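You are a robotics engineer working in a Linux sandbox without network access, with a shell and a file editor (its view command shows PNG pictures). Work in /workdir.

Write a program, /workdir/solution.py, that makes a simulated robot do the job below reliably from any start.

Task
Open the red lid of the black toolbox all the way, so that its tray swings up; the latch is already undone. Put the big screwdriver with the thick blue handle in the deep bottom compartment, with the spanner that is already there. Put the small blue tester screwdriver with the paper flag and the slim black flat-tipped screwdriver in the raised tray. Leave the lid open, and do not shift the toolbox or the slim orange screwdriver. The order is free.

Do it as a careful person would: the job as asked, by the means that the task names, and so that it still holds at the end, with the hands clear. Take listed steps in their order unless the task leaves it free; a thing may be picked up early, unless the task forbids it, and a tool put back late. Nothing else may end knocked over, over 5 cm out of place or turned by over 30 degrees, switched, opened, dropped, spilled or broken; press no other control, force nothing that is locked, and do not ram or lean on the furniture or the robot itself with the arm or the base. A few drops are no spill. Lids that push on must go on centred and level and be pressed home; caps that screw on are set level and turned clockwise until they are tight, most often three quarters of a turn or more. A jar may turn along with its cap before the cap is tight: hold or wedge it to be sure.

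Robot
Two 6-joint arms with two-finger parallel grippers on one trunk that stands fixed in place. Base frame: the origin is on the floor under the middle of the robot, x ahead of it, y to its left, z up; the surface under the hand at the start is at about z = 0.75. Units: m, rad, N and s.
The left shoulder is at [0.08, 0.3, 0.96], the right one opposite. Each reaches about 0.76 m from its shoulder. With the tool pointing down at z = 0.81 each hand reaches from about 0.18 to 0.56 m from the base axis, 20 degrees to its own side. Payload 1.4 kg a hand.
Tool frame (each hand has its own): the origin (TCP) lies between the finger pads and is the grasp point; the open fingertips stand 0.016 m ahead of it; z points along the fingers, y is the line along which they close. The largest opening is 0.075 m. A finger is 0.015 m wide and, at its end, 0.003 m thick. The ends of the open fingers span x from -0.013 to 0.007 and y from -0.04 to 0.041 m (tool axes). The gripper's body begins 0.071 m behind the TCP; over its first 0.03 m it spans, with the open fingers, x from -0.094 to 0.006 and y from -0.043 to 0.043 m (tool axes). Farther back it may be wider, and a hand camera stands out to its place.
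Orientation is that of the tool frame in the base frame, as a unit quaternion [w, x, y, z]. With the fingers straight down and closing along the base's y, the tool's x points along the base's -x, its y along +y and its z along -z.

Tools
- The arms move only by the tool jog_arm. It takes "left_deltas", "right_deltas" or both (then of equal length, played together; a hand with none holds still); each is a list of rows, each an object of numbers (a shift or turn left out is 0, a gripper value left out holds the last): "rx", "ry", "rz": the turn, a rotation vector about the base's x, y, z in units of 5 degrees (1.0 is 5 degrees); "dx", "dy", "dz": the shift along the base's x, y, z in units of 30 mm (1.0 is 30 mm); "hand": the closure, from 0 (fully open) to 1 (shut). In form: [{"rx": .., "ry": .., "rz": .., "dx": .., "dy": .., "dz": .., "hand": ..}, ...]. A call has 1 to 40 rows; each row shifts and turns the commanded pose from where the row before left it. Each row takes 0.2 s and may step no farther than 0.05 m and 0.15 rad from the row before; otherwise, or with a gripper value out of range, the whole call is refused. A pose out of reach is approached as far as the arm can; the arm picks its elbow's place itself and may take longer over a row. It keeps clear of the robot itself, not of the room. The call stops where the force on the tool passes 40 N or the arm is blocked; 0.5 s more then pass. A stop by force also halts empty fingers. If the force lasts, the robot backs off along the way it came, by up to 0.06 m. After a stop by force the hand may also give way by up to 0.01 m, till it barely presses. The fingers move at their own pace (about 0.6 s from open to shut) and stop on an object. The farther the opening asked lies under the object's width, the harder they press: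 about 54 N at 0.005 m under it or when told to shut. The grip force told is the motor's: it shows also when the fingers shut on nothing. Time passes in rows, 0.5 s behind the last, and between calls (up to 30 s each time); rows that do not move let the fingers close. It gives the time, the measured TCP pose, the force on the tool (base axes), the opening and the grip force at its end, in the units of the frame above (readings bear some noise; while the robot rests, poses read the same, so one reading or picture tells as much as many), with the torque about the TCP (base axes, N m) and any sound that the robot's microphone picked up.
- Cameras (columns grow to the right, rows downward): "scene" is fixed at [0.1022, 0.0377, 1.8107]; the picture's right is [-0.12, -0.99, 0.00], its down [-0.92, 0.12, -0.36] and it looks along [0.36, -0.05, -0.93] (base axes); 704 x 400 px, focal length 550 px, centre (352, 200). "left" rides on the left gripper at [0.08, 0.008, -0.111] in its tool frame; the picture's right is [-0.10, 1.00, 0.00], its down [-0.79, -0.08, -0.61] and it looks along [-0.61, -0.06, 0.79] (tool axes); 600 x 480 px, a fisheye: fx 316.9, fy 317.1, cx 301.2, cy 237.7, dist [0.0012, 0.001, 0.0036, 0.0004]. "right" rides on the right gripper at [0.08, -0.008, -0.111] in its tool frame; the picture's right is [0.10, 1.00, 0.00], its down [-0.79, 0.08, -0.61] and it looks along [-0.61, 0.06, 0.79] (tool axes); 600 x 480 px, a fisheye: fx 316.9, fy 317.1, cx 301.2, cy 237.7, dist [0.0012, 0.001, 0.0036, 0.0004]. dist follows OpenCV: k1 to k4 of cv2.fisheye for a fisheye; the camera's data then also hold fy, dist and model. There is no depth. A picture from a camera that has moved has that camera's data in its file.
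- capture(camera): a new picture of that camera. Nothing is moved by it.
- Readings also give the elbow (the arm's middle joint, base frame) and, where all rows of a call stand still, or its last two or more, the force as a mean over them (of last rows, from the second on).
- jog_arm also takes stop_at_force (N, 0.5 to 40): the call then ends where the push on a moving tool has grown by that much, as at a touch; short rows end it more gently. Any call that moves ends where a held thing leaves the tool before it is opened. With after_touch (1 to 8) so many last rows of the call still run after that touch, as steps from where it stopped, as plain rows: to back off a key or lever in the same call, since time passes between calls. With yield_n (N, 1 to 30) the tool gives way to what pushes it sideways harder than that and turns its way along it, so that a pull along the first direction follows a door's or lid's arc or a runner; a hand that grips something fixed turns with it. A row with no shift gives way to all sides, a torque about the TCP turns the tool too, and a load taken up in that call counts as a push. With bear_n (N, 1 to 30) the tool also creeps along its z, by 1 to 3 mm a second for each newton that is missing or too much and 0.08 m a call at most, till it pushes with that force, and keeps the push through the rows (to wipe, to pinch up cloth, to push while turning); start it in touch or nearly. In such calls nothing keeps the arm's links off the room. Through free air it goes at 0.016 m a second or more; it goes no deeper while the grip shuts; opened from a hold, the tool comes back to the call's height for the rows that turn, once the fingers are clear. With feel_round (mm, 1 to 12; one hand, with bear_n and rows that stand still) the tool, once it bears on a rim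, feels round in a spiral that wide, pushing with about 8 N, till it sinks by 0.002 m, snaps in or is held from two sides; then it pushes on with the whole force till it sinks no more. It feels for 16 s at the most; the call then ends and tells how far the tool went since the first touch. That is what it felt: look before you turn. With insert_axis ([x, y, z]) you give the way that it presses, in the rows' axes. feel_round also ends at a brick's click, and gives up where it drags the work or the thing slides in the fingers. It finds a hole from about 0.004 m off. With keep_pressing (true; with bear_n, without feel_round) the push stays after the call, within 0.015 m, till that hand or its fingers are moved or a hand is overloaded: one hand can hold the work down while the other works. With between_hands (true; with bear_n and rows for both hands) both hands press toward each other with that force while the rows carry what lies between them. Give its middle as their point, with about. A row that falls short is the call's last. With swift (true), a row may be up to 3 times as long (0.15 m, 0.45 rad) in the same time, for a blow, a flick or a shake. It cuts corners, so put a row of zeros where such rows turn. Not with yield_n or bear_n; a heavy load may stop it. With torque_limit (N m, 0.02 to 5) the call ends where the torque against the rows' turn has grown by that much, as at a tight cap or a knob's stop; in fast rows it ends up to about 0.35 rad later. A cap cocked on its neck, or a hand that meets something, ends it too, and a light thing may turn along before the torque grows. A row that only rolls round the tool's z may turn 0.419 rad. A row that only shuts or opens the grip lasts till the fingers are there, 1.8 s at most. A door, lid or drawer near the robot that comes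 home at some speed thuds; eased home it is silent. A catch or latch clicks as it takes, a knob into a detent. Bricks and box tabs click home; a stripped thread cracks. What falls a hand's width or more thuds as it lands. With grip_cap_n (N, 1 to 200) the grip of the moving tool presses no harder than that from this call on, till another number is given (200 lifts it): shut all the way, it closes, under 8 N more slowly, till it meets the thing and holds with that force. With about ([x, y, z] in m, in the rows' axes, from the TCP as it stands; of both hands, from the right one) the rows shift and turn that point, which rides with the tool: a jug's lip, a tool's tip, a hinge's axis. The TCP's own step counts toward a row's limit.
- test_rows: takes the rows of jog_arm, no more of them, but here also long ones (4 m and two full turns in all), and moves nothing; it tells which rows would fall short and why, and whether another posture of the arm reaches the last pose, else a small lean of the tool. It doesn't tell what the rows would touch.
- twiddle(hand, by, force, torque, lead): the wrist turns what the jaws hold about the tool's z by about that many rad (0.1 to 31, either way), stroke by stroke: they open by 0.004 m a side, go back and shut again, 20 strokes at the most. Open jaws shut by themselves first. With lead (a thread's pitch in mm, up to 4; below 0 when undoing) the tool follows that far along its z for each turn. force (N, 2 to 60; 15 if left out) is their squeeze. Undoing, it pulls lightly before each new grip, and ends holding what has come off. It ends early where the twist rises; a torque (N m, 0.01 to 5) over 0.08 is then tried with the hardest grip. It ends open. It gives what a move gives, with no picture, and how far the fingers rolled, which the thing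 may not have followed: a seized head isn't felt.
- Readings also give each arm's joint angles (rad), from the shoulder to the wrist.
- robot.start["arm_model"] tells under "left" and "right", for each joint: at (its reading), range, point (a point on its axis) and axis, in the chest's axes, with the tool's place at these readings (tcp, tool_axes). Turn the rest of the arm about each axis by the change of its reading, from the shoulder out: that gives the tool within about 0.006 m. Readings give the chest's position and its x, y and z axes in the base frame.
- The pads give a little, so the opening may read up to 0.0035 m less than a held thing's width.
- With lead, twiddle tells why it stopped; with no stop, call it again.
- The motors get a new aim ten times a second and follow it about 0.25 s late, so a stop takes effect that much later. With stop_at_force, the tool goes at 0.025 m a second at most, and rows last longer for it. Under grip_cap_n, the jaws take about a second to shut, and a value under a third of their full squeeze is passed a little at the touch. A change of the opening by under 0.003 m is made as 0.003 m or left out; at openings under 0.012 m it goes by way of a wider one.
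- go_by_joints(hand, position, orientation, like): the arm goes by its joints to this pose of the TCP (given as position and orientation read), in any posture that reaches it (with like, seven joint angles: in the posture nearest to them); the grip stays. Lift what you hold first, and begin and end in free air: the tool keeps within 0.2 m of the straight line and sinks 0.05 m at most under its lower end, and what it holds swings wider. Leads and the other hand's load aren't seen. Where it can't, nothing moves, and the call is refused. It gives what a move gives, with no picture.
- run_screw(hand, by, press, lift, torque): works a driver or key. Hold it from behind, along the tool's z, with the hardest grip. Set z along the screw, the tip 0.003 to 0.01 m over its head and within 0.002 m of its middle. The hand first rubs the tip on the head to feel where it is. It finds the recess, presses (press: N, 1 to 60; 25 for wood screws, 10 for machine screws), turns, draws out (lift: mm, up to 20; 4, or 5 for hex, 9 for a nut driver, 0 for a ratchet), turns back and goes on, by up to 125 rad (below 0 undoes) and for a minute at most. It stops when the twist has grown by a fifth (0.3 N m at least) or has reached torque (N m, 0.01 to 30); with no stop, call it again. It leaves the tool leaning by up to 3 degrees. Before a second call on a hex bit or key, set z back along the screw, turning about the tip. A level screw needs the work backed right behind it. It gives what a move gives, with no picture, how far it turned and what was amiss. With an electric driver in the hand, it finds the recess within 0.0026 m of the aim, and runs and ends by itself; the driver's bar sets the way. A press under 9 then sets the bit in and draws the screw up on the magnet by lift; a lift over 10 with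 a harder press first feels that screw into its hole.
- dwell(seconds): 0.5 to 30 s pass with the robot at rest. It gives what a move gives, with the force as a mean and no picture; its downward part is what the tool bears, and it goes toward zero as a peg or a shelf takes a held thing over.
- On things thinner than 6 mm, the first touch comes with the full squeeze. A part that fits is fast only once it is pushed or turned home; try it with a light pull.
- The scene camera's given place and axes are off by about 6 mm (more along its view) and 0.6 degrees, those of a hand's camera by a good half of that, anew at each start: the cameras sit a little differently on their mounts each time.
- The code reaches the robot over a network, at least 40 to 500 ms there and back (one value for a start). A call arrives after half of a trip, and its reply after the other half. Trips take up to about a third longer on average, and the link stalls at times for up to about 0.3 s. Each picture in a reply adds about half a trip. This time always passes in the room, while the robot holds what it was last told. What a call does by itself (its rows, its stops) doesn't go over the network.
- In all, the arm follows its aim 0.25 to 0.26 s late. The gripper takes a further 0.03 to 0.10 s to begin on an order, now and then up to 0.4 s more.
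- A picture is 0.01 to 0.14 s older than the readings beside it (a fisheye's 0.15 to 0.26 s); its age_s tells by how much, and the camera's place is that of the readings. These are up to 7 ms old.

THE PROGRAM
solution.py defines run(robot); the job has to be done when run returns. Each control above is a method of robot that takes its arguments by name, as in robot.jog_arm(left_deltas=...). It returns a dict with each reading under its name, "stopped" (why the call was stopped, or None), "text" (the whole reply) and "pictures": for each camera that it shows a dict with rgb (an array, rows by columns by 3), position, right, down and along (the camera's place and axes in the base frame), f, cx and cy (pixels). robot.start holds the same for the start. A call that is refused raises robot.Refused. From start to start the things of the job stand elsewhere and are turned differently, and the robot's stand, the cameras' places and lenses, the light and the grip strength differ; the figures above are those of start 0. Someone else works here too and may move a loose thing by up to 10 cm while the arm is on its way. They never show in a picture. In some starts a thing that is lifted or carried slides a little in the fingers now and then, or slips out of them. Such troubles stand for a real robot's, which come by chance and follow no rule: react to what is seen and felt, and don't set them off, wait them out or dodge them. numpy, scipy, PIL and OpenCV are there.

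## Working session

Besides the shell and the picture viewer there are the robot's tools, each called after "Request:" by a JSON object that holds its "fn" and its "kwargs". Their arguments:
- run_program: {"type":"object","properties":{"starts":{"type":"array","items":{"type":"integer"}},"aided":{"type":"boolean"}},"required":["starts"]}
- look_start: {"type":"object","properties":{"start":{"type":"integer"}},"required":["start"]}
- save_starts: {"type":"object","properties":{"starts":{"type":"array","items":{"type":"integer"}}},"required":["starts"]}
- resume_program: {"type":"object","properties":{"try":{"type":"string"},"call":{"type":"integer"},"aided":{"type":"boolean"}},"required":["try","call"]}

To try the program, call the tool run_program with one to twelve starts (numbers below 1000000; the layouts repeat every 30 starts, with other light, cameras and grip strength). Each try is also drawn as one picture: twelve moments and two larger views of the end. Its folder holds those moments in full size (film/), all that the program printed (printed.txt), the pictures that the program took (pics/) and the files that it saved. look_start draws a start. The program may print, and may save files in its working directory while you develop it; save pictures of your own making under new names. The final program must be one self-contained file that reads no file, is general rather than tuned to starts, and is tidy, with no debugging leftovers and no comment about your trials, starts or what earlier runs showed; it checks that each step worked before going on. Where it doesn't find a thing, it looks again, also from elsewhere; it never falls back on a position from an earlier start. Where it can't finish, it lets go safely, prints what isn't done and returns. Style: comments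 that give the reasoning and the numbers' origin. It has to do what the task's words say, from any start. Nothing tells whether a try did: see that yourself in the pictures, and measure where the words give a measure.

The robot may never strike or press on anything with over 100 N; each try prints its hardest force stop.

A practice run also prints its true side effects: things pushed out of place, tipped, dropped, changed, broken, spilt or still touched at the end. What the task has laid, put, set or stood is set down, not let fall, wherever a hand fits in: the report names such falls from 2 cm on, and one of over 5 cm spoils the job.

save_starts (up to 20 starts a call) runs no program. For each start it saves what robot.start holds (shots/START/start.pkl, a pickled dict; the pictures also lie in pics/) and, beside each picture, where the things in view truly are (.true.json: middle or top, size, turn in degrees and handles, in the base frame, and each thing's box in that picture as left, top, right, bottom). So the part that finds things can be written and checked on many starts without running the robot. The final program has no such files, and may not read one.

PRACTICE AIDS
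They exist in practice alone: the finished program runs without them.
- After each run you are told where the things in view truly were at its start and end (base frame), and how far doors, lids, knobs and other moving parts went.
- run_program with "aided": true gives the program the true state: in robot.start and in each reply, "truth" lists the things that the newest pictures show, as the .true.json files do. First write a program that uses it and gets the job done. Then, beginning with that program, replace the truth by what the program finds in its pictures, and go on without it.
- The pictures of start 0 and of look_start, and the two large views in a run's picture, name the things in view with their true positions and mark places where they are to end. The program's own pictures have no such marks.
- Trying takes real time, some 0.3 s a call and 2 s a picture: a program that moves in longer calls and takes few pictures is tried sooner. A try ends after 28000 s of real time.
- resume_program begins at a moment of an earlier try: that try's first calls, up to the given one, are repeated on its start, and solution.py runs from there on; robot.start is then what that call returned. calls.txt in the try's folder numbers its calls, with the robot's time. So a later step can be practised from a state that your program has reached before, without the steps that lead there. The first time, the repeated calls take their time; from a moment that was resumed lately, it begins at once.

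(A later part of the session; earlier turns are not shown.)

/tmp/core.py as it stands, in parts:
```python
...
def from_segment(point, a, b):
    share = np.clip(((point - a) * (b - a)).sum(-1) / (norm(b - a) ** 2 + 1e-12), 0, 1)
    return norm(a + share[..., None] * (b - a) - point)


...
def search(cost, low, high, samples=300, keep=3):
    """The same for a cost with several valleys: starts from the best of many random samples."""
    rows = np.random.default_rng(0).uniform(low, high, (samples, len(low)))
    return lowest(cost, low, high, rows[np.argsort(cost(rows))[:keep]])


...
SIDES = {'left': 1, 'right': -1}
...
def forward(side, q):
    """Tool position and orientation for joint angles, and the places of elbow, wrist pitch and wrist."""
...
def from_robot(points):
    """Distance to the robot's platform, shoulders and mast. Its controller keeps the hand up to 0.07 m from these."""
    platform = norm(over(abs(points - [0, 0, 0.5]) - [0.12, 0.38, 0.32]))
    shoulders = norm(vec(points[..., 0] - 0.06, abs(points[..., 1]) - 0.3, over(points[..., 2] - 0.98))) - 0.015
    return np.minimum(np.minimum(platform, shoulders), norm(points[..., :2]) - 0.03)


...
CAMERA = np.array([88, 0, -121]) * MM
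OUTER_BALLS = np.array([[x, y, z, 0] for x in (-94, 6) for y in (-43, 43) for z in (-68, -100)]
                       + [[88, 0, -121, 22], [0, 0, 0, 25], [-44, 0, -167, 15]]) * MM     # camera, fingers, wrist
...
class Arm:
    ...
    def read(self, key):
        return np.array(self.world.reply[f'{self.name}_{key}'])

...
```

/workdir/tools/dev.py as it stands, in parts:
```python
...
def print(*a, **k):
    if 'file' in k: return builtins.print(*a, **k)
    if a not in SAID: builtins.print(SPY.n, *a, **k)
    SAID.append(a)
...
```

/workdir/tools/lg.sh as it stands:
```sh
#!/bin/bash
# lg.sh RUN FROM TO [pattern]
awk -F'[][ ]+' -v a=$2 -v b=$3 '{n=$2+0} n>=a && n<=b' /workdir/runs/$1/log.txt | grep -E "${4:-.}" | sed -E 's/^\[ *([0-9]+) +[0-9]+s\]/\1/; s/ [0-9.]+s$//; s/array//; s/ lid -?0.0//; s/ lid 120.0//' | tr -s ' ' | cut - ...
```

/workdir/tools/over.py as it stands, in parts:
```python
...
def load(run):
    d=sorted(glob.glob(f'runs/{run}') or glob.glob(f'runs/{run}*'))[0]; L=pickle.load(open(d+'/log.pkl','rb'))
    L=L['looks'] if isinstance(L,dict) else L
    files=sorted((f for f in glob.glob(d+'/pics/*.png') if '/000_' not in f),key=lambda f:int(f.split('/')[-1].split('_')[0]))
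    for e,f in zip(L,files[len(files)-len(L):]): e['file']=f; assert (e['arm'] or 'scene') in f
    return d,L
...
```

View /workdir/runs/040_start200068/film.png

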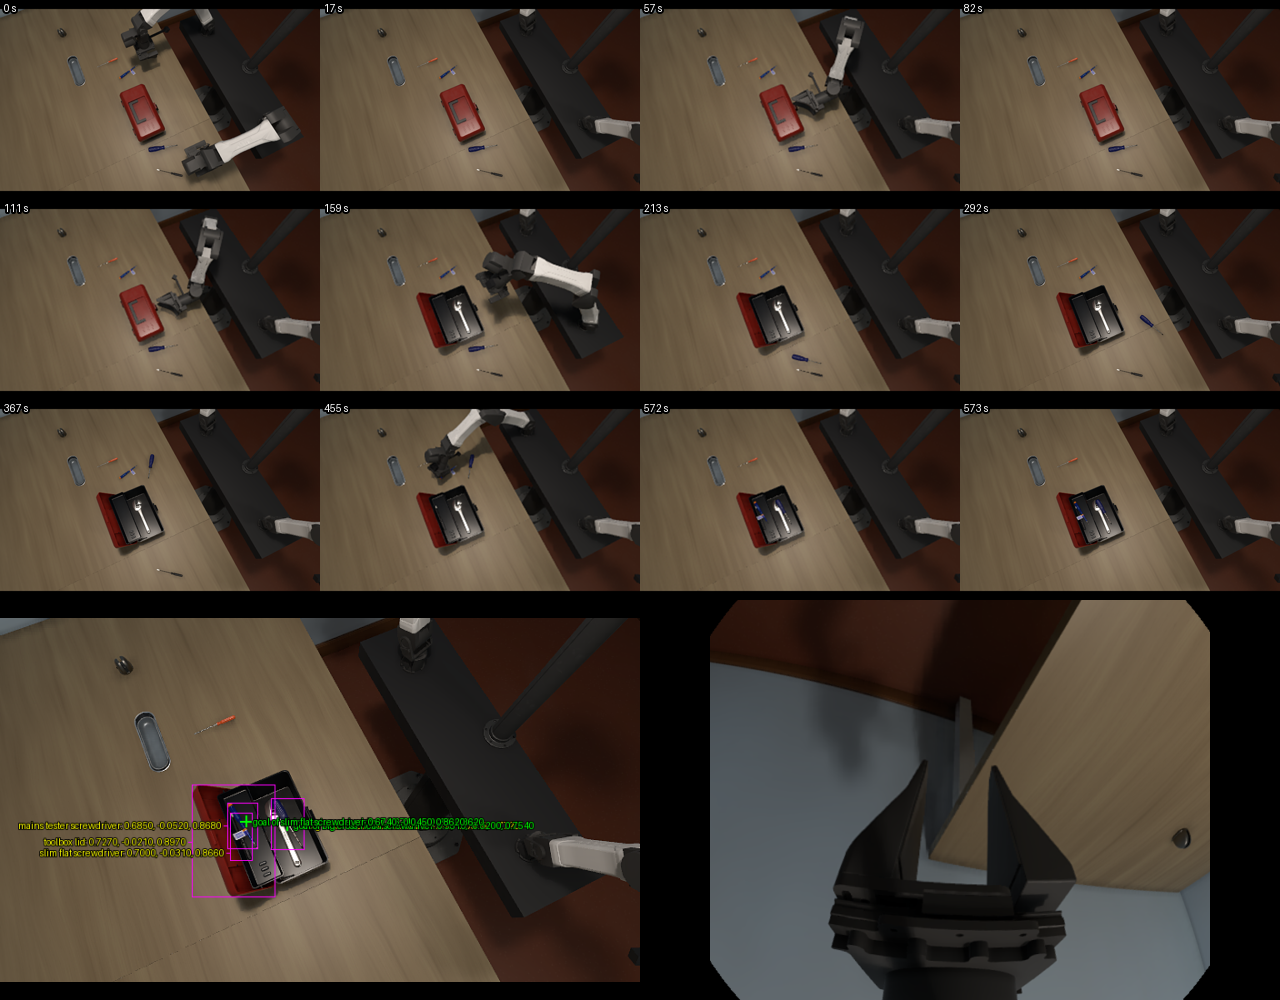

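```bash
cd /workdir && W=230 tools/lg.sh 040_start200068 0 75 '' | grep -v 'spot scene' | head -110
```

```text
0 mount 1 support 132 [-1.7 6. -0. ]
1 left rows 4 to [397.6 303.5 205.1] off [-1.3 0.2 -1.5] [-0. 0.2 0.1] F [ 0.2 -0.2 -2.1] w 75.0
2 left rows 8 to [343. 487. 206.2] off [ 0.2 -0.3 0. ] [0. 0.1 0. ] F [2.6 1.2 0.8] w 75.0
3 mount 1 support 144 [-1.9 6.1 -0. ]
4 left rows 10 to [151.7 630.2 209.9] off [-0.1 -0.3 1.3] [ 0.2 0. -0.1] F [0.6 3.3 1.5] w 75.0
4 mount -1 support 133 [-1.2 1.2 -2.3]
5 right rows 4 to [ 398.2 -302.1 204.2] off [-1.5 -0.9 -1.9] [ 0. 0.1 -0.1] F [ 0.2 1.1 -0.9] w 75.0
6 right rows 8 to [ 343.4 -486.8 205.5] off [-0.9 0.3 -0.9] [-0.2 -0.2 -0.1] F [ 3.1 -2.2 1.1] w 75.0
7 mount -1 support 141 [-1.4 1.1 -2.3]
8 right rows 10 to [ 151.7 -630.2 209.9] off [-1.2 1.2 0.8] [0.4 0.2 0.1] F [ 1.6 -5.4 1. ] w 75.0
9 fit scene open=False good 103 share 0.93 box err [ 0.9 14.7 -0.3]
9 fit scene open=True good 19 share 0.08 box err [-144.4 30.1 0.4]
9 HOOK right [ -0. 2.1 87.1 -90. ]
9 view cost 0.0
9 route rows 28 room 121
10 right rows 28 to [-146.7 -5.1 288.1] off [-1.2 0. -2.3] [-0.2 0.5 0.4] F [-4.4 -3.8 -3.1] w 75.0
11 fit right open=False good 166 share 0.95 box err [-5.8 8.1 -0.2] tcp [-144.4 1.6 278. ] moved [ 3.5 6.7 -7.8] err [ 0.6 9.5 8.5 8.7 9.2 -1.8]
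12 opening 75.0 -> 75.0 force 0.2
12 route rows 22 room 34
13 right rows 22 to [-137.6 -5. 138.2] off [ 0.8 -0.4 1.2] [-0.2 0.1 0. ] F [-0.3 0.7 0.9] w 75.0
14 fit right open=False good 178 share 0.95 box err [-6.7 9.1 -0. ] tcp [-131.4 -2.3 139.4] moved [ 5.3 3. -0. ] err [-5.6 15.9 -8.1 14.1 28.7 15.8]
15 right rows 4 to [-102.6 -5. 129.2] off [ 1.8 -1.1 -0.1] [0.4 0.1 0.4] F [-3.5 -3.7 4.2] w 75.0
16 right rows 1 to [-102.6 -5. 129.2] off [ 0.6 -0.2 -0.4] [-0.1 -0.1 -0.1] F [-1.8 -1.8 2. ] w 75.0
17 fit right open=False good 126 share 0.73 box err [-5.9 10.1 0. ] tcp [-101.4 -6. 128.4] moved [ 0.6 -0.8 -0.4] err [ -7.9 20.5 -13.3 11.6 29.6 17.3]
18 right rows 1 to [-102.6 -5. 129.2] off [ 0.9 -0.6 -1.6] [-0.4 0.1 0. ] F [ 2.6 1.4 -3.7] w 75.0
19 right rows 1 to [-102.6 -5. 129.2] off [ 0.2 -0.4 -0.9] [-0.3 0. 0.1] F [ 2.6 1.5 -3.5] w 75.0
20 fit right open=False good 126 share 0.72 box err [-5.9 10.2 0. ] tcp [-101.9 -5.7 127.8] moved [ 0.4 -0.3 -0.6] err [ -8.9 22.2 -14.9 12.7 29.7 17.4]
21 right rows 1 to [-102.6 -5. 129.2] off [-0.6 0.6 -1.5] [-0.1 0.1 0.1] F [ 1.2 1. -2.1] w 75.0
22 right rows 1 to [-102.6 -5. 129.2] off [ 1.1 -0.5 1. ] [-0. -0.1 -0. ] F [ 1.2 0.8 -4. ] w 75.0
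23 right rows 1 to [-102.6 -5. 129.2] off [-0.3 0.7 -1.3] [0.2 0.3 0. ] F [ 0. 0.2 -0.2] w 75.0
24 right rows 1 to [-102.6 -5. 129.2] off [ 0.5 -0.1 0.1] [-0.1 0. -0. ] F [0.4 0.3 0.1] w 75.0
25 right rows 1 to [-93.1 -5. 129.2] off [-0.1 1. 4.4] [ 0.4 -0.4 -0.1] F [-3.6 -3.7 3.4] w 75.0
26 right rows 3 to [-83.6 -5. 129.2] off [-2.2 3.3 3.9] [ 0.4 -0.2 0.1] F [-4.6 -1. 3.1] w 74.9
27 right rows 1 to [-83.5 -5. 138.3] off [-1.5 1.9 -3.6] [-0.4 0.2 0.2] F [ 0.9 3. -3.5] w 75.0
28 right rows 3 to [-82.8 -5. 148.5] off [-1.5 0.8 -6. ] [-0.6 0.7 0.5] F [ 0.7 3.3 -3.9] w 75.0
29 right rows 4 to [-80.4 -5. 163.5] off [ 1.5 -1.7 1.7] [ 0.3 -0. -0.3] F [-0.8 0.1 -2.3] w 75.0
30 right rows 3 to [-74.8 -5. 183.1] off [-0. -1.1 1.7] [ 0.6 -0.4 0. ] F [-0.2 1. -3.2] w 75.0
31 right rows 4 to [-64. -5. 206.2] off [ 0.6 -1.3 0.3] [-0. 0.2 -0.1] F [-0.8 1.1 -4.2] w 75.0
32 right rows 4 to [-49.4 -5. 227. ] off [-0.5 -0.3 -0.8] [ 0.2 0. -0.3] F [ 0.3 1.3 -2.6] w 75.0
33 right rows 4 to [-31.4 -5. 245. ] off [ 1. -0.5 -2.1] [0.1 0.1 0.1] F [-1.2 -0.7 -2.6] w 75.0
34 right rows 3 to [ -2.6 7. 245.2] off [ 0.5 -0.3 1.2] [ 0. -0.1 -0.2] F [-3.8 -2.8 0.5] w 75.0
35 right rows 5 to [ 47.3 6.7 245.2] off [-0.5 -0.3 0.8] [-0.1 -0. -0.1] F [-8.2 -6.5 0.5] w 75.0
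36 right rows 6 to [112.2 6.5 235.2] off [0.9 0.4 1.6] [-0.1 -0.3 -0.3] F [-11.5 -8.7 1.5] w 75.0
37 right rows 15 to [-62.6 -5. 245.2] off [-0.2 1.9 0.5] [-0.2 0.1 0.2] F [ 3.7 4.3 -1.2] w 75.0
37 route rows 36 room 60
38 right rows 36 to [-431.9 -620. 209.9] off [-0.6 0.2 2.6] [ 0.2 0.3 -0.2] F [ 2.2 -5.6 0.8] w 75.0
39 fit scene open=False good 104 share 0.94 box err [-5.4 9.6 -0.6]
39 fit scene open=False good 104 share 0.94 box err [-5.4 9.6 -0.6]
39 fit scene open=True good 18 share 0.08 box err [-150.5 23. -0.4]
39 fit scene open=True good 94 share 0.40 box err [-9.8 30.4 -0.7]
39 HOOK right [ -0. 0.1 87. -90. ]
39 view cost 0.0
39 route rows 28 room 121
40 right rows 28 to [-145.6 -3.4 288.5] off [-1.4 -1.4 -1.2] [-0.2 0.5 0.2] F [-1.9 -4.3 -1.5] w 75.0
41 fit right open=False good 168 share 0.96 box err [-4.7 8.9 -0.3] tcp [-147.5 -5.1 286.8] moved [-0.4 -0.4 -0.6] err [ -9.6 18.5 -10. 17.4 21.5 12.4]
42 opening 75.0 -> 75.0 force 0.1
42 route rows 22 room 34
43 right rows 22 to [-137.5 -5. 138.2] off [1.8 0.7 2.3] [ 0.3 -0.2 0.4] F [0.2 0.6 1.6] w 75.0
44 right rows 1 to [-137.5 -5. 138.2] off [0.4 0.8 0.2] [-0. -0.1 0.2] F [-0.2 -1.3 2.6] w 75.0
45 fit right open=False good 177 share 0.96 box err [-4.7 9.4 -0.3] tcp [-135.8 -3.8 138.7] moved [1.3 0.5 0.3] err [-11.1 21. -16.9 15.8 28.9 17.8]
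46 right rows 4 to [-102.5 -5. 129.2] off [ 1.2 -0.1 2. ] [ 0.4 -0.2 0.3] F [-1.7 -2.6 2.4] w 75.0
47 right rows 1 to [-102.5 -5. 129.2] off [0.4 1.2 0.8] [ 0.5 -0.3 -0.2] F [-1.5 -2.3 1.7] w 75.0
48 fit right open=False good 123 share 0.70 box err [-4.8 9.5 -0.3] tcp [-101.5 -3.3 129.9] moved [ 0.6 0.5 -0.1] err [-11.3 22.6 -19.5 16.5 30.4 18. ]
49 right rows 1 to [-102.5 -5. 129.2] off [ 0.2 -0.9 -3. ] [-0.4 0.4 0.4] F [ 2.2 2.8 -3.3] w 75.0
50 right rows 1 to [-102.5 -5. 129.2] off [-0.3 -0.7 -1. ] [-0.3 0.2 -0.3] F [ 0.2 -1.2 -3.8] w 75.0
51 fit right open=False good 131 share 0.76 box err [-4.6 9.8 -0.3] tcp [-103. -6.1 127.4] moved [-0.1 -0.4 -0.9] err [-11.6 24.9 -19.9 15.8 30.9 18.2]
52 right rows 1 to [-102.5 -5. 129.2] off [ 0.8 -0. 1.5] [ 0.4 -0.1 0.2] F [ 1.4 0.2 -1.8] w 75.0
53 right rows 1 to [-102.5 -5. 129.2] off [0.2 0.5 1.6] [-0. 0.1 0. ] F [-0.6 -2. 1.4] w 75.0
54 right rows 1 to [-102.5 -5. 129.2] off [ 0.5 -0.8 0.5] [-0.2 0.1 -0.1] F [-1.5 -1.2 2.4] w 75.0
55 right rows 1 to [-102.5 -5. 129.2] off [ 0. 0. -0.6] [-0.2 0.1 -0. ] F [-2.3 -1.5 2.7] w 75.0
56 right rows 1 to [-93. -5. 129.2] off [-0.3 0.1 0.5] [ 0.1 -0.2 0.3] F [-2.1 -0.8 1. ] w 75.0
57 right rows 2 to [-83.5 -5. 129.2] off [-0.2 -0.3 -0.6] [ 0. 0.2 -0.1] F [-1.6 -1.6 0.7] w 75.0
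58 right rows 2 to [-83.4 -5. 138.3] off [-0.8 -0.6 -3.9] [-0.6 0.5 0. ] F [ 1.8 2.4 -2.6] w 75.0
59 right rows 3 to [-82.7 -5. 148.5] off [-0.6 -0.7 -3.9] [-0.4 0.6 -0. ] F [ 0.9 2. -2.3] w 75.0
60 right rows 3 to [-80.3 -5. 163.6] off [-0.8 -0.3 -3.7] [-0.6 0.3 -0.1] F [ 0.6 2.5 -3.8] w 75.0
61 right rows 4 to [-74.7 -5. 183.1] off [-1.4 -0.8 -3.2] [-0.2 0.2 0.1] F [-1.3 -0.4 -3.4] w 75.0
62 right rows 5 to [-64. -5. 206.2] off [-1.5 -1. -1.9] [-0.3 0.4 -0.1] F [-0.8 0.2 -3.9] w 75.0
63 right rows 4 to [-49.4 -5. 227.1] off [-0.3 -0.7 0.9] [-0. 0.3 -0.3] F [-0.8 1.5 -3.2] w 75.0
64 right rows 4 to [-31.4 -5. 245.1] off [1.2 1.4 1.8] [ 0.4 -0.1 -0.2] F [-1.5 -0.4 -1.8] w 75.0
65 right rows 3 to [ -2.5 -5. 245.2] off [ 0.5 -0.3 1. ] [ 0.1 -0.5 -0.1] F [-4.1 -3.1 1. ] w 75.0
66 right rows 5 to [ 47.5 7. 245.2] off [-0.2 0.4 4.2] [ 0.5 -0.7 -0. ] F [-4.9 -3. 0.4] w 75.0
67 right rows 6 to [112.5 7. 235.2] off [0.4 0.3 2.9] [ 0.5 -0.9 -0.1] F [-8.3 -5.6 0.6] w 75.0
68 right rows 15 to [-62.5 -5. 245.2] off [1.7 2.3 1.7] [ 0.3 -0.4 0.3] F [ 3.7 3.1 -2. ] w 75.0
68 route rows 36 room 61
69 right rows 36 to [-432. -622.6 209.9] off [-0.7 1.7 3.1] [ 0.2 0.7 -0.6] F [ 0.6 -0.6 -2.1] w 75.0
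70 fit scene open=False good 7 share 0.06 box err [158.9 -7.7 -3.7]
70 fit scene open=False good 0 share 0.00 box err [-4.6 9.8 -0.3]
70 fit scene open=True good 190 share 0.82 box err [-6.7 13.6 -0.8]
70 fit scene open=True good 189 share 0.82 box err [-6.8 13.3 -0.6]
70 view cost 2.5
70 view cost 17.2
70 view cost 0.1
70 route rows 28 room 163
71 left rows 28 to [-148.2 -0. 290. ] off [-0.2 -0.5 -0.9] [ 0.3 0.3 -0.3] F [-1.4 1.1 -0.3] w 75.0
72 fit left open=True good 133 share 0.81 box err [-6.1 11.5 -0.7] tcp [-151.2 7. 289.4] moved [-2.8 7.5 0.3] err [ 7.2 -4.9 1.1 17.6 -6.6 -9.1]
72 route rows 19 room 67
73 left rows 19 to [-38.4 230.3 147.2] off [ 0.6 -0.5 -3.7] [-0.1 0.3 0. ] F [-0.6 0.2 0.8] w 75.0
74 fit left open=True good 61 share 0.90 box err [-3.9 8.8 -0.9] tcp [-40.2 231.1 143.2] moved [-2.4 1.3 -0.3] err [ 0.4 -4.8 8.2 8.3 7.8 -15.8]
74 spot left big blue s table 0.91 (([559.3, 191.7, 762.5]), 163) err [-2.7 7.7 2.5] -2.2
74 PLAN the big blue screwdriver: left cost 15.0 flips 10 grasp [ 21. -10.5 1. ] table [-179.1 29.7 6.5 -34.2 3.2 -0. ]
75 opening 45.0 -> 45.0 force 0.2
75 route rows 17 room 25
```

```bash
cd /workdir && cat > tools/hookstat.py <<'E'
import glob, re, sys, numpy as np
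np.set_printoptions(precision=1, suppress=True, linewidth=200)
rows=[]
for f in sorted(glob.glob(sys.argv[1])):
    L=[]
    for l in open(f):
        m=re.search(r'(left|right) rows (\d+) to \[(.*?)\] off \[(.*?)\] \[(.*?)\] F \[(.*?)\]',l)
        if m: L.append((m[1],int(m[2]),np.array(m[3].split(),float),np.array(m[4].split(),float)))
    for a,b,c,d in zip(L,L[1:],L[2:],L[3:]):
        if abs(b[2][0]-a[2][0]-9.5)<0.4 and abs(c[2][0]-b[2][0]-9.5)<0.4 and abs(c[2][2]-b[2][2])<0.3 and abs(a[2][2]-b[2][2])<0.3:
            rows.append((f.split('/')[1],a[0],a[3],b[3],c[3]))
A=np.array([[*r[2],*r[3],*r[4]] for r in rows])
print(len(A),'mean',A.mean(0),'sd',A.std(0))
print('corr z mid/in',np.corrcoef(A[:,5],A[:,8])[0,1],' sd of in-mid',(A[:,8]-A[:,5]).std())
for r in rows:
    if max(abs(r[3][2]),abs(r[4][2]))>2: print(*r)
E
python3 tools/hookstat.py 'runs/*/log.txt'; grep -c HOOK runs/*/log.txt | grep -v ':1$' | head -20
```

```text
86 mean [-0.3 -0.   0.1 -0.   0.1  1.1 -0.2  0.1  0.6] sd [1.8 0.5 0.9 1.5 0.8 1.7 1.  0.7 1. ]
corr z mid/in 0.13462087700927122  sd of in-mid 1.8527751684352167
016_start6 right [-0.1 -0.6  0.1] [-0.1 -0.6 -0.7] [0.3 0.3 2.3]
017_start18 left [-15.   -0.6   5.6] [-11.5   1.    4.3] [-7.8 -0.3  1.4]
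022_start3 left [ 0.1 -0.4  0.1] [-0.4 -0.6  2.7] [0.  0.4 1.8]
022_start37 right [ 0.  -0.5 -0.7] [-0.5  0.9  3. ] [-0.4 -0.   2.4]
022_start48 left [-0.5  0.5 -0.4] [ 0.3 -0.5  2.9] [ 0.3 -0.1  1.2]
022_start5 left [-0.1 -0.   1. ] [-0.9  0.6 -3. ] [-1.2  1.  -0.7]
024_start38 left [-0.2 -1.2  1.5] [1.  0.  2.8] [-0.2  1.3  0.3]
024_start40 right [-0.4  0.  -0.1] [-0.6 -0.1  2.2] [-1.1 -0.1  0.5]
024_start43 left [-0.2 -0.1 -0.6] [-0.4 -0.7  3.7] [-0.6  0.   1.1]
025_start12 right [ 0.5 -0.8 -1.2] [0.4 0.9 2.2] [-0.6  0.6  0.8]
025_start20 left [ 0.  -0.2 -0.4] [ 1.1  0.5 -2.6] [-0.1  0.6  0.4]
026_start27 left [ 0.7  0.7 -0.7] [1.  1.3 2.8] [0.5 0.6 0.2]
026_start30 left [0.8 0.3 0.2] [ 0.9 -1.1  3.1] [ 0.2 -0.8  1.2]
027_start62 left [-0.2 -0.  -0.8] [ 1.3 -2.4  3.7] [ 0.3 -0.5  2.2]
028_start883388 left [0.4 0.1 0.1] [ 0.3  0.6 -2.1] [ 0.9 -0.1 -0.7]
029_start60 left [-0.4 -0.9  1. ] [0.3 0.4 2.5] [0.1 0.5 0.5]
029_start66 right [0.7 0.5 0.1] [0.6 0.1 3.5] [-0.7  0.3  0.3]
029_start71 left [ 0.4  0.  -0.8] [ 1.7 -0.5  3.6] [-0.6  0.8  0. ]
029_start74 right [0.  0.  0.5] [ 0.5 -0.9  2.1] [-0.3 -0.3  0.2]
029_start74 right [-0.4 -0.5 -0.1] [0.6 0.8 3. ] [ 0.9 -0.3  0.4]
029_start81 right [-6.6  0.4  3. ] [-4.8  0.3  3. ] [-3.6  0.2  1.6]
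031_start556787 left [ 0.1 -0.1 -0.4] [ 1.2 -1.3  5.6] [-0.   0.7 -0.3]
033_start19 right [-0.4 -0.4  0.4] [ 0.2 -0.   1.9] [-0.   1.2  2.1]
034_start4 left [0.6 0.4 0.3] [ 1.2 -0.6  3.3] [0.5 0.6 0. ]
039_start100044 right [-0.7 -0.  -0.7] [1.  1.  2.7] [-0.2 -0.2 -0.9]
039_start100060 right [ 0.4 -0.6 -0.5] [-0.7  1.5  2.4] [ 0.2 -0.4 -1. ]
039_start100063 left [-0.4 -0.3 -0.8] [1.2 1.  2.7] [-0.   0.  -0.3]
039_start100086 right [-0.4  0.5  0.1] [ 1.  -0.4  2.1] [ 0.4 -0.5  0.5]
040_start200013 left [-0.1  0.2 -0.9] [-1.2 -0.9 -0.1] [ 0.6 -0.8  2.8]
040_start200057 left [ 0.2 -0.4 -0.4] [-0.4 -0.8  2.7] [ 0.6  0.3 -0.8]
040_start200068 right [ 0.5 -0.1  0.1] [-0.1  1.   4.4] [-2.2  3.3  3.9]
runs/017_start1/log.txt:2
runs/017_start18/log.txt:3
runs/017_start7/log.txt:0
runs/021_start31/log.txt:0
runs/029_start74/log.txt:2
runs/040_start200068/log.txt:2
```

```bash
cd /workdir && W=200 tools/lg.sh 029_start74 9 45 '' | grep -v 'spot scene' | head -52; echo; W=200 tools/lg.sh 029_start81 9 36 '' | grep -v 'spot scene' | head -40
```

```text
9 fit scene open=False good 104 share 0.95 box err [ 7.6 1.6 -0.3]
9 fit scene open=True good 6 share 0.03 box err [-145. -7.4 -3.2]
9 HOOK right [ -0. -0. 87. -90.]
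9 view cost 0.0
9 route rows 29 room 122
10 right rows 29 to [-144.6 -5.7 289.9] off [-1. -0.8 -3.6] [-0.3 0.3 0.4] F [-3.9 -3.4 -2.2] w 75.0
11 fit right open=False good 173 share 0.95 box err [0.3 2.3 0.1] tcp [-134.4 -11.6 279.3] moved [11.1 -5.1 -7. ] err [-10.2 9.6 9.5 2.9 -12.8 -19.5]
12 opening 75.0 -> 75.0 force 0.1
12 route rows 22 room 39
13 right rows 22 to [-151.5 -5. 138.2] off [2.4 0.8 1.4] [-0.1 0.4 0.1] F [-0.4 0.9 2. ] w 75.0
14 right rows 1 to [-151.5 -5. 138.2] off [ 0.7 -0.5 0.3] [-0. 0.1 0.1] F [0.5 0. 3.1] w 75.0
15 fit right open=False good 181 share 0.98 box err [-3.7 3.6 0.1] tcp [-143.2 -2.7 137.2] moved [ 7.6 2.8 -1.3] err [-14.8 16.5 -6.9 11.9 6.1 -13.6]
16 right rows 3 to [-116.5 -5. 129.2] off [ 0.3 -0.1 2.1] [ 0.6 -0.2 0.3] F [-2.7 -2.7 2.6] w 75.0
17 right rows 1 to [-116.5 -5. 129.2] off [-0.7 0.4 -0.2] [-0.1 0.2 -0. ] F [-1.7 -2.4 2.6] w 75.0
18 fit right open=False good 180 share 0.94 box err [-3.3 4.5 0. ] tcp [-117.5 -3.4 128.2] moved [-0.3 1.2 -0.8] err [-12.8 22.4 -13.1 7.2 9.1 -13. ]
19 right rows 1 to [-116.5 -5. 129.2] off [ 0.5 -0.3 -1. ] [-0.2 0.1 0.2] F [-0.4 1.9 -3.4] w 75.0
20 fit right open=False good 175 share 0.92 box err [-2.7 4.7 0.1] tcp [-116.5 -5.1 127. ] moved [-0.4 0.3 -1.1] err [-12.9 27. -15.7 5.3 10.1 -10.9]
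21 right rows 1 to [-116.5 -5. 129.2] off [-0.3 -0. -1.2] [ 0. 0.5 -0.1] F [ 0.8 0.4 -2.1] w 75.0
22 right rows 1 to [-116.5 -5. 129.2] off [0. 0. 0.5] [0.2 0. 0. ] F [-0.7 -1.1 1. ] w 75.0
23 right rows 1 to [-107. -5. 129.2] off [ 0.5 -0.9 2.1] [ 0.3 -0.2 -0.1] F [-2. -1.8 3. ] w 75.0
24 right rows 2 to [-97.5 -5. 129.2] off [-0.3 -0.3 0.2] [ 0.4 -0.1 -0.2] F [-1.8 -2.6 2.6] w 75.0
25 right rows 2 to [-97.4 -5. 138.3] off [-0. 0.3 -1.8] [-0.2 0.3 0.3] F [ 0.4 1.8 -2.6] w 75.0
26 right rows 2 to [-96.7 -5. 148.5] off [-0.7 -1. 1.4] [-0.6 -0. -0.2] F [-1.1 -1.8 2.1] w 75.0
27 right rows 3 to [-94.3 -5. 163.6] off [ 0.4 0.9 -0.2] [ 0.5 -0.1 0.4] F [ 0. 0.6 -2.9] w 75.0
28 right rows 3 to [-88.7 -5. 183.1] off [-0.2 -0.4 -1.7] [-0.3 -0.1 0.3] F [-0.7 1.3 -2.9] w 75.0
29 right rows 4 to [-78. -5. 206.2] off [-0.8 0. -1.8] [0.2 0.1 0.1] F [-0.5 -0.7 -2.5] w 75.0
30 right rows 4 to [-63.4 -5. 227.1] off [ 0. -0.6 -1.2] [-0. 0.2 -0. ] F [-0.7 0. -2.9] w 75.0
31 right rows 4 to [-45.4 -5. 245.1] off [-0.3 -0.1 -1. ] [-0.4 0.1 -0. ] F [ 0.1 1.6 -2.2] w 75.0
32 right rows 4 to [ -2.5 -5. 245.2] off [-0.2 -0.9 0.7] [ 0.1 0. -0.1] F [-3.4 -3.5 0.1] w 75.0
33 right rows 5 to [ 47.5 -5. 245.2] off [ 0.4 -1.1 0.6] [ 0.1 0.1 -0.2] F [-5. -4.5 1.1] w 75.0
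34 right rows 6 to [112.5 -5. 235.2] off [ 0.3 -0.1 0.4] [ 0.2 -0. -0.3] F [-7.2 -5.4 1.3] w 75.0
35 right rows 16 to [-76.5 -5. 245.2] off [1.2 0.9 0.9] [ 0. 0.1 -0.2] F [ 3.3 3.8 -1. ] w 75.0
35 route rows 37 room 59
36 right rows 37 to [-385.7 -663.3 209.9] off [-0.3 0.6 0.8] [ 0.1 -0.1 -0.1] F [ 0.3 -0.4 -1.3] w 75.0
37 fit scene open=False good 104 share 0.95 box err [-2.8 4.9 -0. ]
37 fit scene open=False good 104 share 0.95 box err [-2.8 4.9 -0. ]
37 fit scene open=True good 6 share 0.03 box err [-160.3 -9.4 -1.4]
37 fit scene open=True good 121 share 0.53 box err [-7.4 3.9 0.1]
37 HOOK right [ -0. -0. 87. -90.]
37 view cost 0.0
37 route rows 29 room 121
38 right rows 29 to [-144.2 -3.2 290.1] off [-1.2 0.8 -0.2] [-0.2 0.4 -0. ] F [-3.9 -4.7 -4.5] w 75.0
39 fit right open=False good 170 share 0.96 box err [-1.9 4.8 0.1] tcp [-146.6 -3.9 290.2] moved [-1.2 -1.5 0.2] err [-12.5 19. -11.9 17.3 -3.4 -13.9]
40 opening 75.0 -> 75.0 force 0.0
40 route rows 22 room 34
41 right rows 22 to [-137.5 -5. 138.2] off [1.6 0.5 1.7] [0.3 0.2 0. ] F [-0.4 0.9 2.7] w 75.0
42 right rows 1 to [-137.5 -5. 138.2] off [-0. 1.1 0.1] [-0.2 0.3 0.4] F [-0.5 -0.1 2.1] w 75.0
43 fit right open=False good 178 share 0.96 box err [-2. 6.2 0. ] tcp [-135.9 -3.3 138. ] moved [ 1.6 0.6 -0.3] err [-14.1 26.7 -22.8 11.4 6.7 -11.1]
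44 right rows 4 to [-102.5 -5. 129.2] off [-0.1 -1. 1.2] [ 0.2 -0.2 0.1] F [-2.8 -3. 2.5] w 75.0
45 right rows 1 to [-102.5 -5. 129.2] off [-0.4 -0.3 0.9] [ 0.2 -0.3 -0.1] F [-0.9 -2.8 2.8] w 75.0

9 left rows 26 to [353.3 45. 379.6] off [-0.4 0.5 1.2] [ 0.1 -0.2 -0.3] F [-0.8 1.4 -4.1] w 75.0
10 fit left open=False good 124 share 0.91 box err [ 3.1 5.3 -0.4] tcp [-135.7 40.3 383.6] moved [-14.9 -4.1 2.8] err [ -1.4 -1.2 -2.3 -24.1 31. -17.4]
10 fit left open=True good 42 share 0.28 box err [-202.3 -18.7 -0.7] tcp [ 61.5 67.8 373.4] moved [-6.6 25.5 -7.4] err [ 0.8 6. 11.1 10.7 8.4 -4.9]
10 route rows 26 room 144
11 left rows 26 to [-347.5 622.6 209.9] off [-0.6 -0.5 -0.7] [-0.3 -0. 0.3] F [ 0.4 -0.4 1.4] w 75.0
11 HOOK right [ -0. -0. 87. -90.]
11 view cost 0.0
11 route rows 28 room 117
12 right rows 28 to [-146.4 5.9 292.9] off [-0.5 1.5 -0.9] [-0.2 0.2 -0.1] F [-0.4 0. 0.3] w 75.0
13 fit right open=False good 175 share 0.96 box err [-6.3 -1.9 -1.8] tcp [-140.6 5.4 285.9] moved [ 6.4 -1.9 -6.1] err [-5.9 7.5 6.3 21.6 9.9 15.7]
14 opening 75.0 -> 75.0 force 0.2
14 route rows 21 room 34
15 right rows 21 to [-137.5 -5. 138.2] off [-1.1 -0.3 1.6] [0.1 0.2 0. ] F [-2. -0.5 2.9] w 75.0
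16 right rows 1 to [-137.5 -5. 138.2] off [-0.2 -0.2 0.9] [-0.1 -0. 0.3] F [-1.2 -1.5 2.1] w 75.0
17 fit right open=False good 169 share 0.88 box err [-6.5 -1.3 -0.9] tcp [-134.3 -1.3 141.2] moved [3.4 4. 2. ] err [-12.1 6.9 -2.1 22.1 24.5 48.5]
18 right rows 4 to [-102.5 -5. 129.2] off [-17.8 2.1 7.8] [-1.1 -0.1 -0.1] F [-2. -1.9 3.2] w 75.0
19 right rows 2 to [-102.5 -5. 129.2] off [-17.9 2.3 7.5] [-1.1 -0.1 -0.1] F [-0.7 -2. 2.8] w 75.0
20 right rows 2 to [-102.5 -5. 129.2] off [-17.8 2.2 7.5] [-1.1 -0.1 -0.1] F [-1.9 -1.2 2.1] w 75.0
21 right rows 2 to [-102.5 -5. 129.2] off [-17.5 2.3 7.1] [-1.1 -0.1 -0.1] F [-1.4 -1.6 3.7] w 75.0
22 right rows 2 to [-102.5 -5. 129.2] off [-17.2 2.8 7.5] [-0.9 -0.1 0. ] F [-1.6 -2.1 2.7] w 75.0
23 fit right open=False good 184 share 0.95 box err [-5.5 0.7 -0.7] tcp [-119.8 -2.3 136.3] moved [-0.1 0.1 -0.4] err [-12.8 13.5 -9.1 17. 27.7 56.3]
24 right rows 2 to [-102.5 -5. 129.2] off [-13. 2.9 5.2] [-0.5 -0. 0.2] F [-2.4 -2.3 4.1] w 75.0
25 right rows 2 to [-102.5 -5. 129.2] off [-10.6 2. 5.4] [-0.5 -0.1 0. ] F [-1.3 -1. 1.6] w 75.0
26 right rows 2 to [-102.5 -5. 129.2] off [-11.4 2.4 5.2] [-0.5 -0. 0.2] F [-1.6 0. 1.9] w 75.0
27 right rows 2 to [-102.5 -5. 129.2] off [-10.9 2. 5.2] [-0.5 -0.1 0. ] F [-1.1 -2. 2. ] w 75.0
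28 right rows 2 to [-102.5 -5. 129.2] off [-11. 2. 5.2] [-0.5 -0.1 0. ] F [-1.1 -0.7 2.2] w 75.0
29 fit right open=False good 175 share 0.92 box err [-4.9 2. -0.6] tcp [-113.4 -2.9 134.3] moved [ 0.1 0.2 -0.1] err [-13.4 17.5 -14.2 14.1 29.9 60.8]
30 right rows 2 to [-102.5 -5. 129.2] off [-9.1 1.9 3.8] [-0.5 -0. 0.2] F [-1. -1.3 2.3] w 75.0
31 right rows 2 to [-102.5 -5. 129.2] off [-9.2 2. 3.9] [-0.5 -0. 0.2] F [-1.2 -2.3 0.9] w 75.0
32 right rows 2 to [-102.5 -5. 129.2] off [-6.7 0.4 3. ] [-0.6 -0. 0. ] F [-0.9 -1.7 3. ] w 75.0
33 right rows 1 to [-102.5 -5. 129.2] off [-6.7 0.4 3. ] [-0.6 -0. 0. ] F [-1.8 -2.3 2. ] w 75.0
34 right rows 1 to [-102.5 -5. 129.2] off [-6.6 0.4 3. ] [-0.6 0. 0.1] F [-1.4 -1.7 2.8] w 75.0
35 right rows 2 to [-93. -5. 129.2] off [-4.8 0.3 3. ] [-0.1 -0.2 0.1] F [-1.3 -2. 2.3] w 75.0
36 right rows 3 to [-83.5 -5. 129.2] off [-3.6 0.2 1.6] [-0.3 0. 0. ] F [-3. -2.9 2.7] w 75.0
```

```bash
cd /workdir && cat > /tmp/q.py <<'E'
import pickle, sys, numpy as np
exec(open('/tmp/core.py').read())
np.set_printoptions(precision=3, suppress=True, linewidth=200)
L=pickle.load(open(f'runs/{sys.argv[1]}/log.pkl','rb'))
for m in L['moves']:
    if int(sys.argv[2])<=m['n']<=int(sys.argv[3]) and 'target' in m:
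        side=SIDES[m['arm']]
        q=m['after']; p,R,links=forward(side,q); e,w=links[0],links[1]
        out=from_robot(p+OUTER_BALLS[:,:3]@R.T)-OUTER_BALLS[:,3]
        print(m['n'],'q',q,'tgt',m['target'],'cam-forearm %.3f mast %.3f trunk %.3f'%(from_segment(p+R@CAMERA,e,w),from_segment(0,e[:2],w[:2]),out.min()), 'elbow',e,'wrist',w)
E
python3 /tmp/q.py 029_start81 15 38; grep -h "toolbox lid middle" -m1 runs/029_start81/*.txt | cut -c1-200
```

```text
15 q [ 1.239  0.769  1.997 -1.285 -1.268  1.379] tgt [ 1.236  0.783  1.992 -1.305 -1.267  1.393] cam-forearm 0.094 mast 0.155 trunk 0.088 elbow [ 0.126 -0.107  1.15 ] wrist [ 0.157 -0.02   0.915]
16 q [ 1.236  0.779  1.997 -1.311 -1.263  1.399] tgt [ 1.236  0.783  1.992 -1.305 -1.267  1.393] cam-forearm 0.094 mast 0.155 trunk 0.087 elbow [ 0.127 -0.106  1.148] wrist [ 0.157 -0.021  0.912]
18 q [ 1.199  0.806  1.979 -1.342 -1.227  1.412] tgt [ 1.153  0.84   1.951 -1.358 -1.178  1.404] cam-forearm 0.096 mast 0.165 trunk 0.093 elbow [ 0.136 -0.104  1.143] wrist [ 0.168 -0.022  0.907]
19 q [ 1.2    0.805  1.979 -1.338 -1.226  1.409] tgt [ 1.153  0.84   1.951 -1.358 -1.178  1.404] cam-forearm 0.096 mast 0.165 trunk 0.093 elbow [ 0.136 -0.104  1.143] wrist [ 0.168 -0.022  0.907]
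20 q [ 1.199  0.805  1.979 -1.339 -1.226  1.409] tgt [ 1.153  0.84   1.951 -1.358 -1.178  1.404] cam-forearm 0.096 mast 0.165 trunk 0.093 elbow [ 0.136 -0.104  1.143] wrist [ 0.168 -0.022  0.907]
21 q [ 1.199  0.807  1.977 -1.339 -1.226  1.409] tgt [ 1.153  0.84   1.951 -1.358 -1.178  1.404] cam-forearm 0.096 mast 0.165 trunk 0.093 elbow [ 0.137 -0.104  1.143] wrist [ 0.169 -0.022  0.906]
22 q [ 1.198  0.806  1.977 -1.338 -1.223  1.408] tgt [ 1.153  0.84   1.951 -1.358 -1.178  1.404] cam-forearm 0.096 mast 0.165 trunk 0.094 elbow [ 0.137 -0.104  1.143] wrist [ 0.169 -0.021  0.907]
24 q [ 1.187  0.811  1.972 -1.337 -1.208  1.398] tgt [ 1.153  0.836  1.952 -1.351 -1.177  1.398] cam-forearm 0.097 mast 0.168 trunk 0.096 elbow [ 0.139 -0.104  1.142] wrist [ 0.172 -0.022  0.906]
25 q [ 1.181  0.813  1.969 -1.339 -1.204  1.4  ] tgt [ 1.153  0.836  1.952 -1.351 -1.177  1.398] cam-forearm 0.098 mast 0.170 trunk 0.098 elbow [ 0.14  -0.104  1.142] wrist [ 0.174 -0.022  0.906]
26 q [ 1.183  0.812  1.971 -1.338 -1.204  1.399] tgt [ 1.153  0.836  1.952 -1.351 -1.177  1.398] cam-forearm 0.098 mast 0.169 trunk 0.097 elbow [ 0.14  -0.104  1.142] wrist [ 0.174 -0.022  0.906]
27 q [ 1.182  0.813  1.969 -1.34  -1.205  1.4  ] tgt [ 1.153  0.836  1.952 -1.351 -1.177  1.398] cam-forearm 0.098 mast 0.169 trunk 0.097 elbow [ 0.14  -0.104  1.141] wrist [ 0.174 -0.022  0.905]
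28 q [ 1.182  0.813  1.969 -1.34  -1.205  1.4  ] tgt [ 1.153  0.836  1.952 -1.351 -1.177  1.398] cam-forearm 0.098 mast 0.169 trunk 0.097 elbow [ 0.14  -0.104  1.141] wrist [ 0.174 -0.022  0.905]
30 q [ 1.177  0.816  1.968 -1.338 -1.198  1.397] tgt [ 1.153  0.833  1.953 -1.346 -1.177  1.394] cam-forearm 0.098 mast 0.171 trunk 0.098 elbow [ 0.141 -0.104  1.141] wrist [ 0.175 -0.022  0.905]
31 q [ 1.177  0.815  1.968 -1.337 -1.199  1.397] tgt [ 1.153  0.833  1.953 -1.346 -1.177  1.394] cam-forearm 0.098 mast 0.170 trunk 0.098 elbow [ 0.141 -0.104  1.141] wrist [ 0.175 -0.022  0.905]
32 q [ 1.17   0.82   1.967 -1.342 -1.193  1.401] tgt [ 1.153  0.833  1.953 -1.346 -1.177  1.394] cam-forearm 0.098 mast 0.172 trunk 0.099 elbow [ 0.143 -0.104  1.14 ] wrist [ 0.177 -0.023  0.904]
33 q [ 1.17   0.82   1.967 -1.342 -1.193  1.401] tgt [ 1.153  0.833  1.953 -1.346 -1.177  1.394] cam-forearm 0.098 mast 0.172 trunk 0.099 elbow [ 0.143 -0.104  1.14 ] wrist [ 0.177 -0.023  0.904]
34 q [ 1.169  0.818  1.968 -1.339 -1.192  1.397] tgt [ 1.153  0.833  1.953 -1.346 -1.177  1.394] cam-forearm 0.098 mast 0.172 trunk 0.100 elbow [ 0.143 -0.104  1.141] wrist [ 0.177 -0.023  0.904]
35 q [ 1.142  0.83   1.946 -1.347 -1.165  1.406] tgt [ 1.13   0.841  1.935 -1.341 -1.154  1.401] cam-forearm 0.100 mast 0.179 trunk 0.108 elbow [ 0.149 -0.105  1.138] wrist [ 0.187 -0.023  0.903]
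36 q [ 1.117  0.84   1.923 -1.332 -1.14   1.411] tgt [ 1.108  0.848  1.915 -1.334 -1.132  1.407] cam-forearm 0.102 mast 0.186 trunk 0.116 elbow [ 0.155 -0.105  1.136] wrist [ 0.196 -0.022  0.902]
37 q [ 1.115  0.817  1.922 -1.296 -1.141  1.407] tgt [ 1.108  0.815  1.923 -1.309 -1.132  1.408] cam-forearm 0.102 mast 0.186 trunk 0.121 elbow [ 0.154 -0.109  1.141] wrist [ 0.197 -0.02   0.909]
38 q [ 1.113  0.777  1.93  -1.254 -1.139  1.403] tgt [ 1.106  0.778  1.929 -1.279 -1.13   1.409] cam-forearm 0.102 mast 0.186 trunk 0.127 elbow [ 0.151 -0.116  1.148] wrist [ 0.198 -0.021  0.92 ]
```

```bash
cd /workdir && ls runs/029_start81; sed -n 15,26p runs/029_start81/calls.txt | cut -c1-420; python3 - <<'E'
import pickle, numpy as np
np.set_printoptions(precision=3, suppress=True, linewidth=200)
L=pickle.load(open('/workdir/runs/029_start81/log.pkl','rb'))
for m in L['moves']:
    if 16<=m['n']<=26: print(m['n'], m.get('t'), [ {k:round(v,2) for k,v in r.items()} for r in m['rows']][:2], len(m['rows']))
for e in L['looks'][:8]:
    if e['n'] in (23,): print(e['reply']['text'])
E
```

```text
calls.txt
film
film.png
log.pkl
log.txt
pics
printed.txt
solution.py
15 43.9 s jog_arm
16 44.9 s jog_arm
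17 45.1 s capture
18 46.5 s jog_arm
19 47.8 s jog_arm
20 48.8 s jog_arm
21 49.9 s jog_arm
22 51.0 s jog_arm
23 51.1 s capture
24 52.6 s jog_arm
25 53.9 s jog_arm
26 55.0 s jog_arm
16 44.9 [{'dx': 0.05, 'dy': 0.12, 'dz': 0.02, 'rx': 0.07, 'ry': -0.03, 'rz': 0.1}, {'dz': 0.0}] 2
18 46.5 [{'dx': 0.26, 'dy': -0.03, 'dz': -0.08, 'rx': 0.07, 'ry': -0.01, 'rz': 0.05}, {'dx': 0.26, 'dy': -0.03, 'dz': -0.1, 'rx': 0.09, 'ry': -0.01, 'rz': 0.0}] 5
19 47.8 [{'dx': -0.12, 'dy': 0.02, 'dz': 0.04, 'rx': 0.02, 'ry': -0.0, 'rz': -0.01}, {'dx': 0.3, 'dy': -0.03, 'dz': -0.13, 'rx': 0.11, 'ry': 0.01, 'rz': 0.01}] 3
20 48.8 [{'dx': -0.12, 'dy': 0.02, 'dz': 0.05, 'rx': -0.05, 'ry': 0.0, 'rz': -0.0}, {'dx': 0.3, 'dy': -0.04, 'dz': -0.12, 'rx': 0.11, 'ry': -0.0, 'rz': 0.01}] 3
21 49.9 [{'dx': -0.12, 'dy': 0.01, 'dz': 0.05, 'rx': -0.04, 'ry': 0.0, 'rz': -0.0}, {'dx': 0.3, 'dy': -0.03, 'dz': -0.12, 'rx': 0.11, 'ry': -0.0, 'rz': 0.01}] 3
22 51.0 [{'dx': -0.12, 'dy': 0.02, 'dz': 0.05, 'rx': -0.04, 'ry': 0.0, 'rz': -0.0}, {'dx': 0.29, 'dy': -0.04, 'dz': -0.12, 'rx': 0.1, 'ry': -0.0, 'rz': 0.01}] 3
24 52.6 [{'dx': -0.11, 'dy': 0.02, 'dz': 0.06, 'rx': -0.02, 'ry': 0.01, 'rz': 0.0}, {'dx': 0.29, 'dy': -0.04, 'dz': -0.12, 'rx': 0.11, 'ry': 0.01, 'rz': 0.0}] 3
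25 53.9 [{'dx': -0.09, 'dy': 0.02, 'dz': 0.04, 'rx': -0.07, 'ry': 0.0, 'rz': 0.01}, {'dx': 0.22, 'dy': -0.05, 'dz': -0.09, 'rx': 0.05, 'ry': -0.0, 'rz': -0.02}] 3
26 55.0 [{'dx': -0.07, 'dy': 0.01, 'dz': 0.03, 'rx': 0.01, 'ry': -0.0, 'rz': 0.0}, {'dx': 0.18, 'dy': -0.03, 'dz': -0.09, 'rx': 0.06, 'ry': 0.0, 'rz': -0.0}] 3
time_s: 51.0
left_position: [0.154, 0.6222, 0.9581]
left_orientation: [0.058, -0.612, 0.788, 0.024]
left_force: [-0.4, -1.2, -0.2]
left_wrist_torque: [-0.04, 0.02, 0.04]
left_gripper_width: 0.075
left_gripper_force: 0.1
left_joint angles: [-1.304, 0.302, 0.0, 1.55, 1.169, 1.539, 0.017]
left_elbow: [0.0859, 0.395, 1.212]
right_position: [0.3611, -0.0017, 0.8893]
right_orientation: [0.497, -0.488, 0.53, -0.483]
right_force: [-1.6, -2.1, 2.7]
right_wrist_torque: [-0.08, 0.0, -0.03]
right_gripper_width: 0.075
right_gripper_force: 0.1
right_joint angles: [1.197, 0.808, 0.0, 2.215, -1.339, 2.794, -1.408]
right_elbow: [0.137, -0.104, 1.1421]
right hand out of reach, approached as far as the arm can: row 2 (row 2: the arm would meet the robot's body; short by 0.006 m and 0.0 rad)
right joints allow a turn about the tool's z of: [2.618, 0.0]
chest position: [0.0001, 0.0001, 0.96]
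chest axes: [[1.0, 0.0, 0.0], [0.0, 1.0, 0.0], [0.0, 0.0, 1.0]]
```

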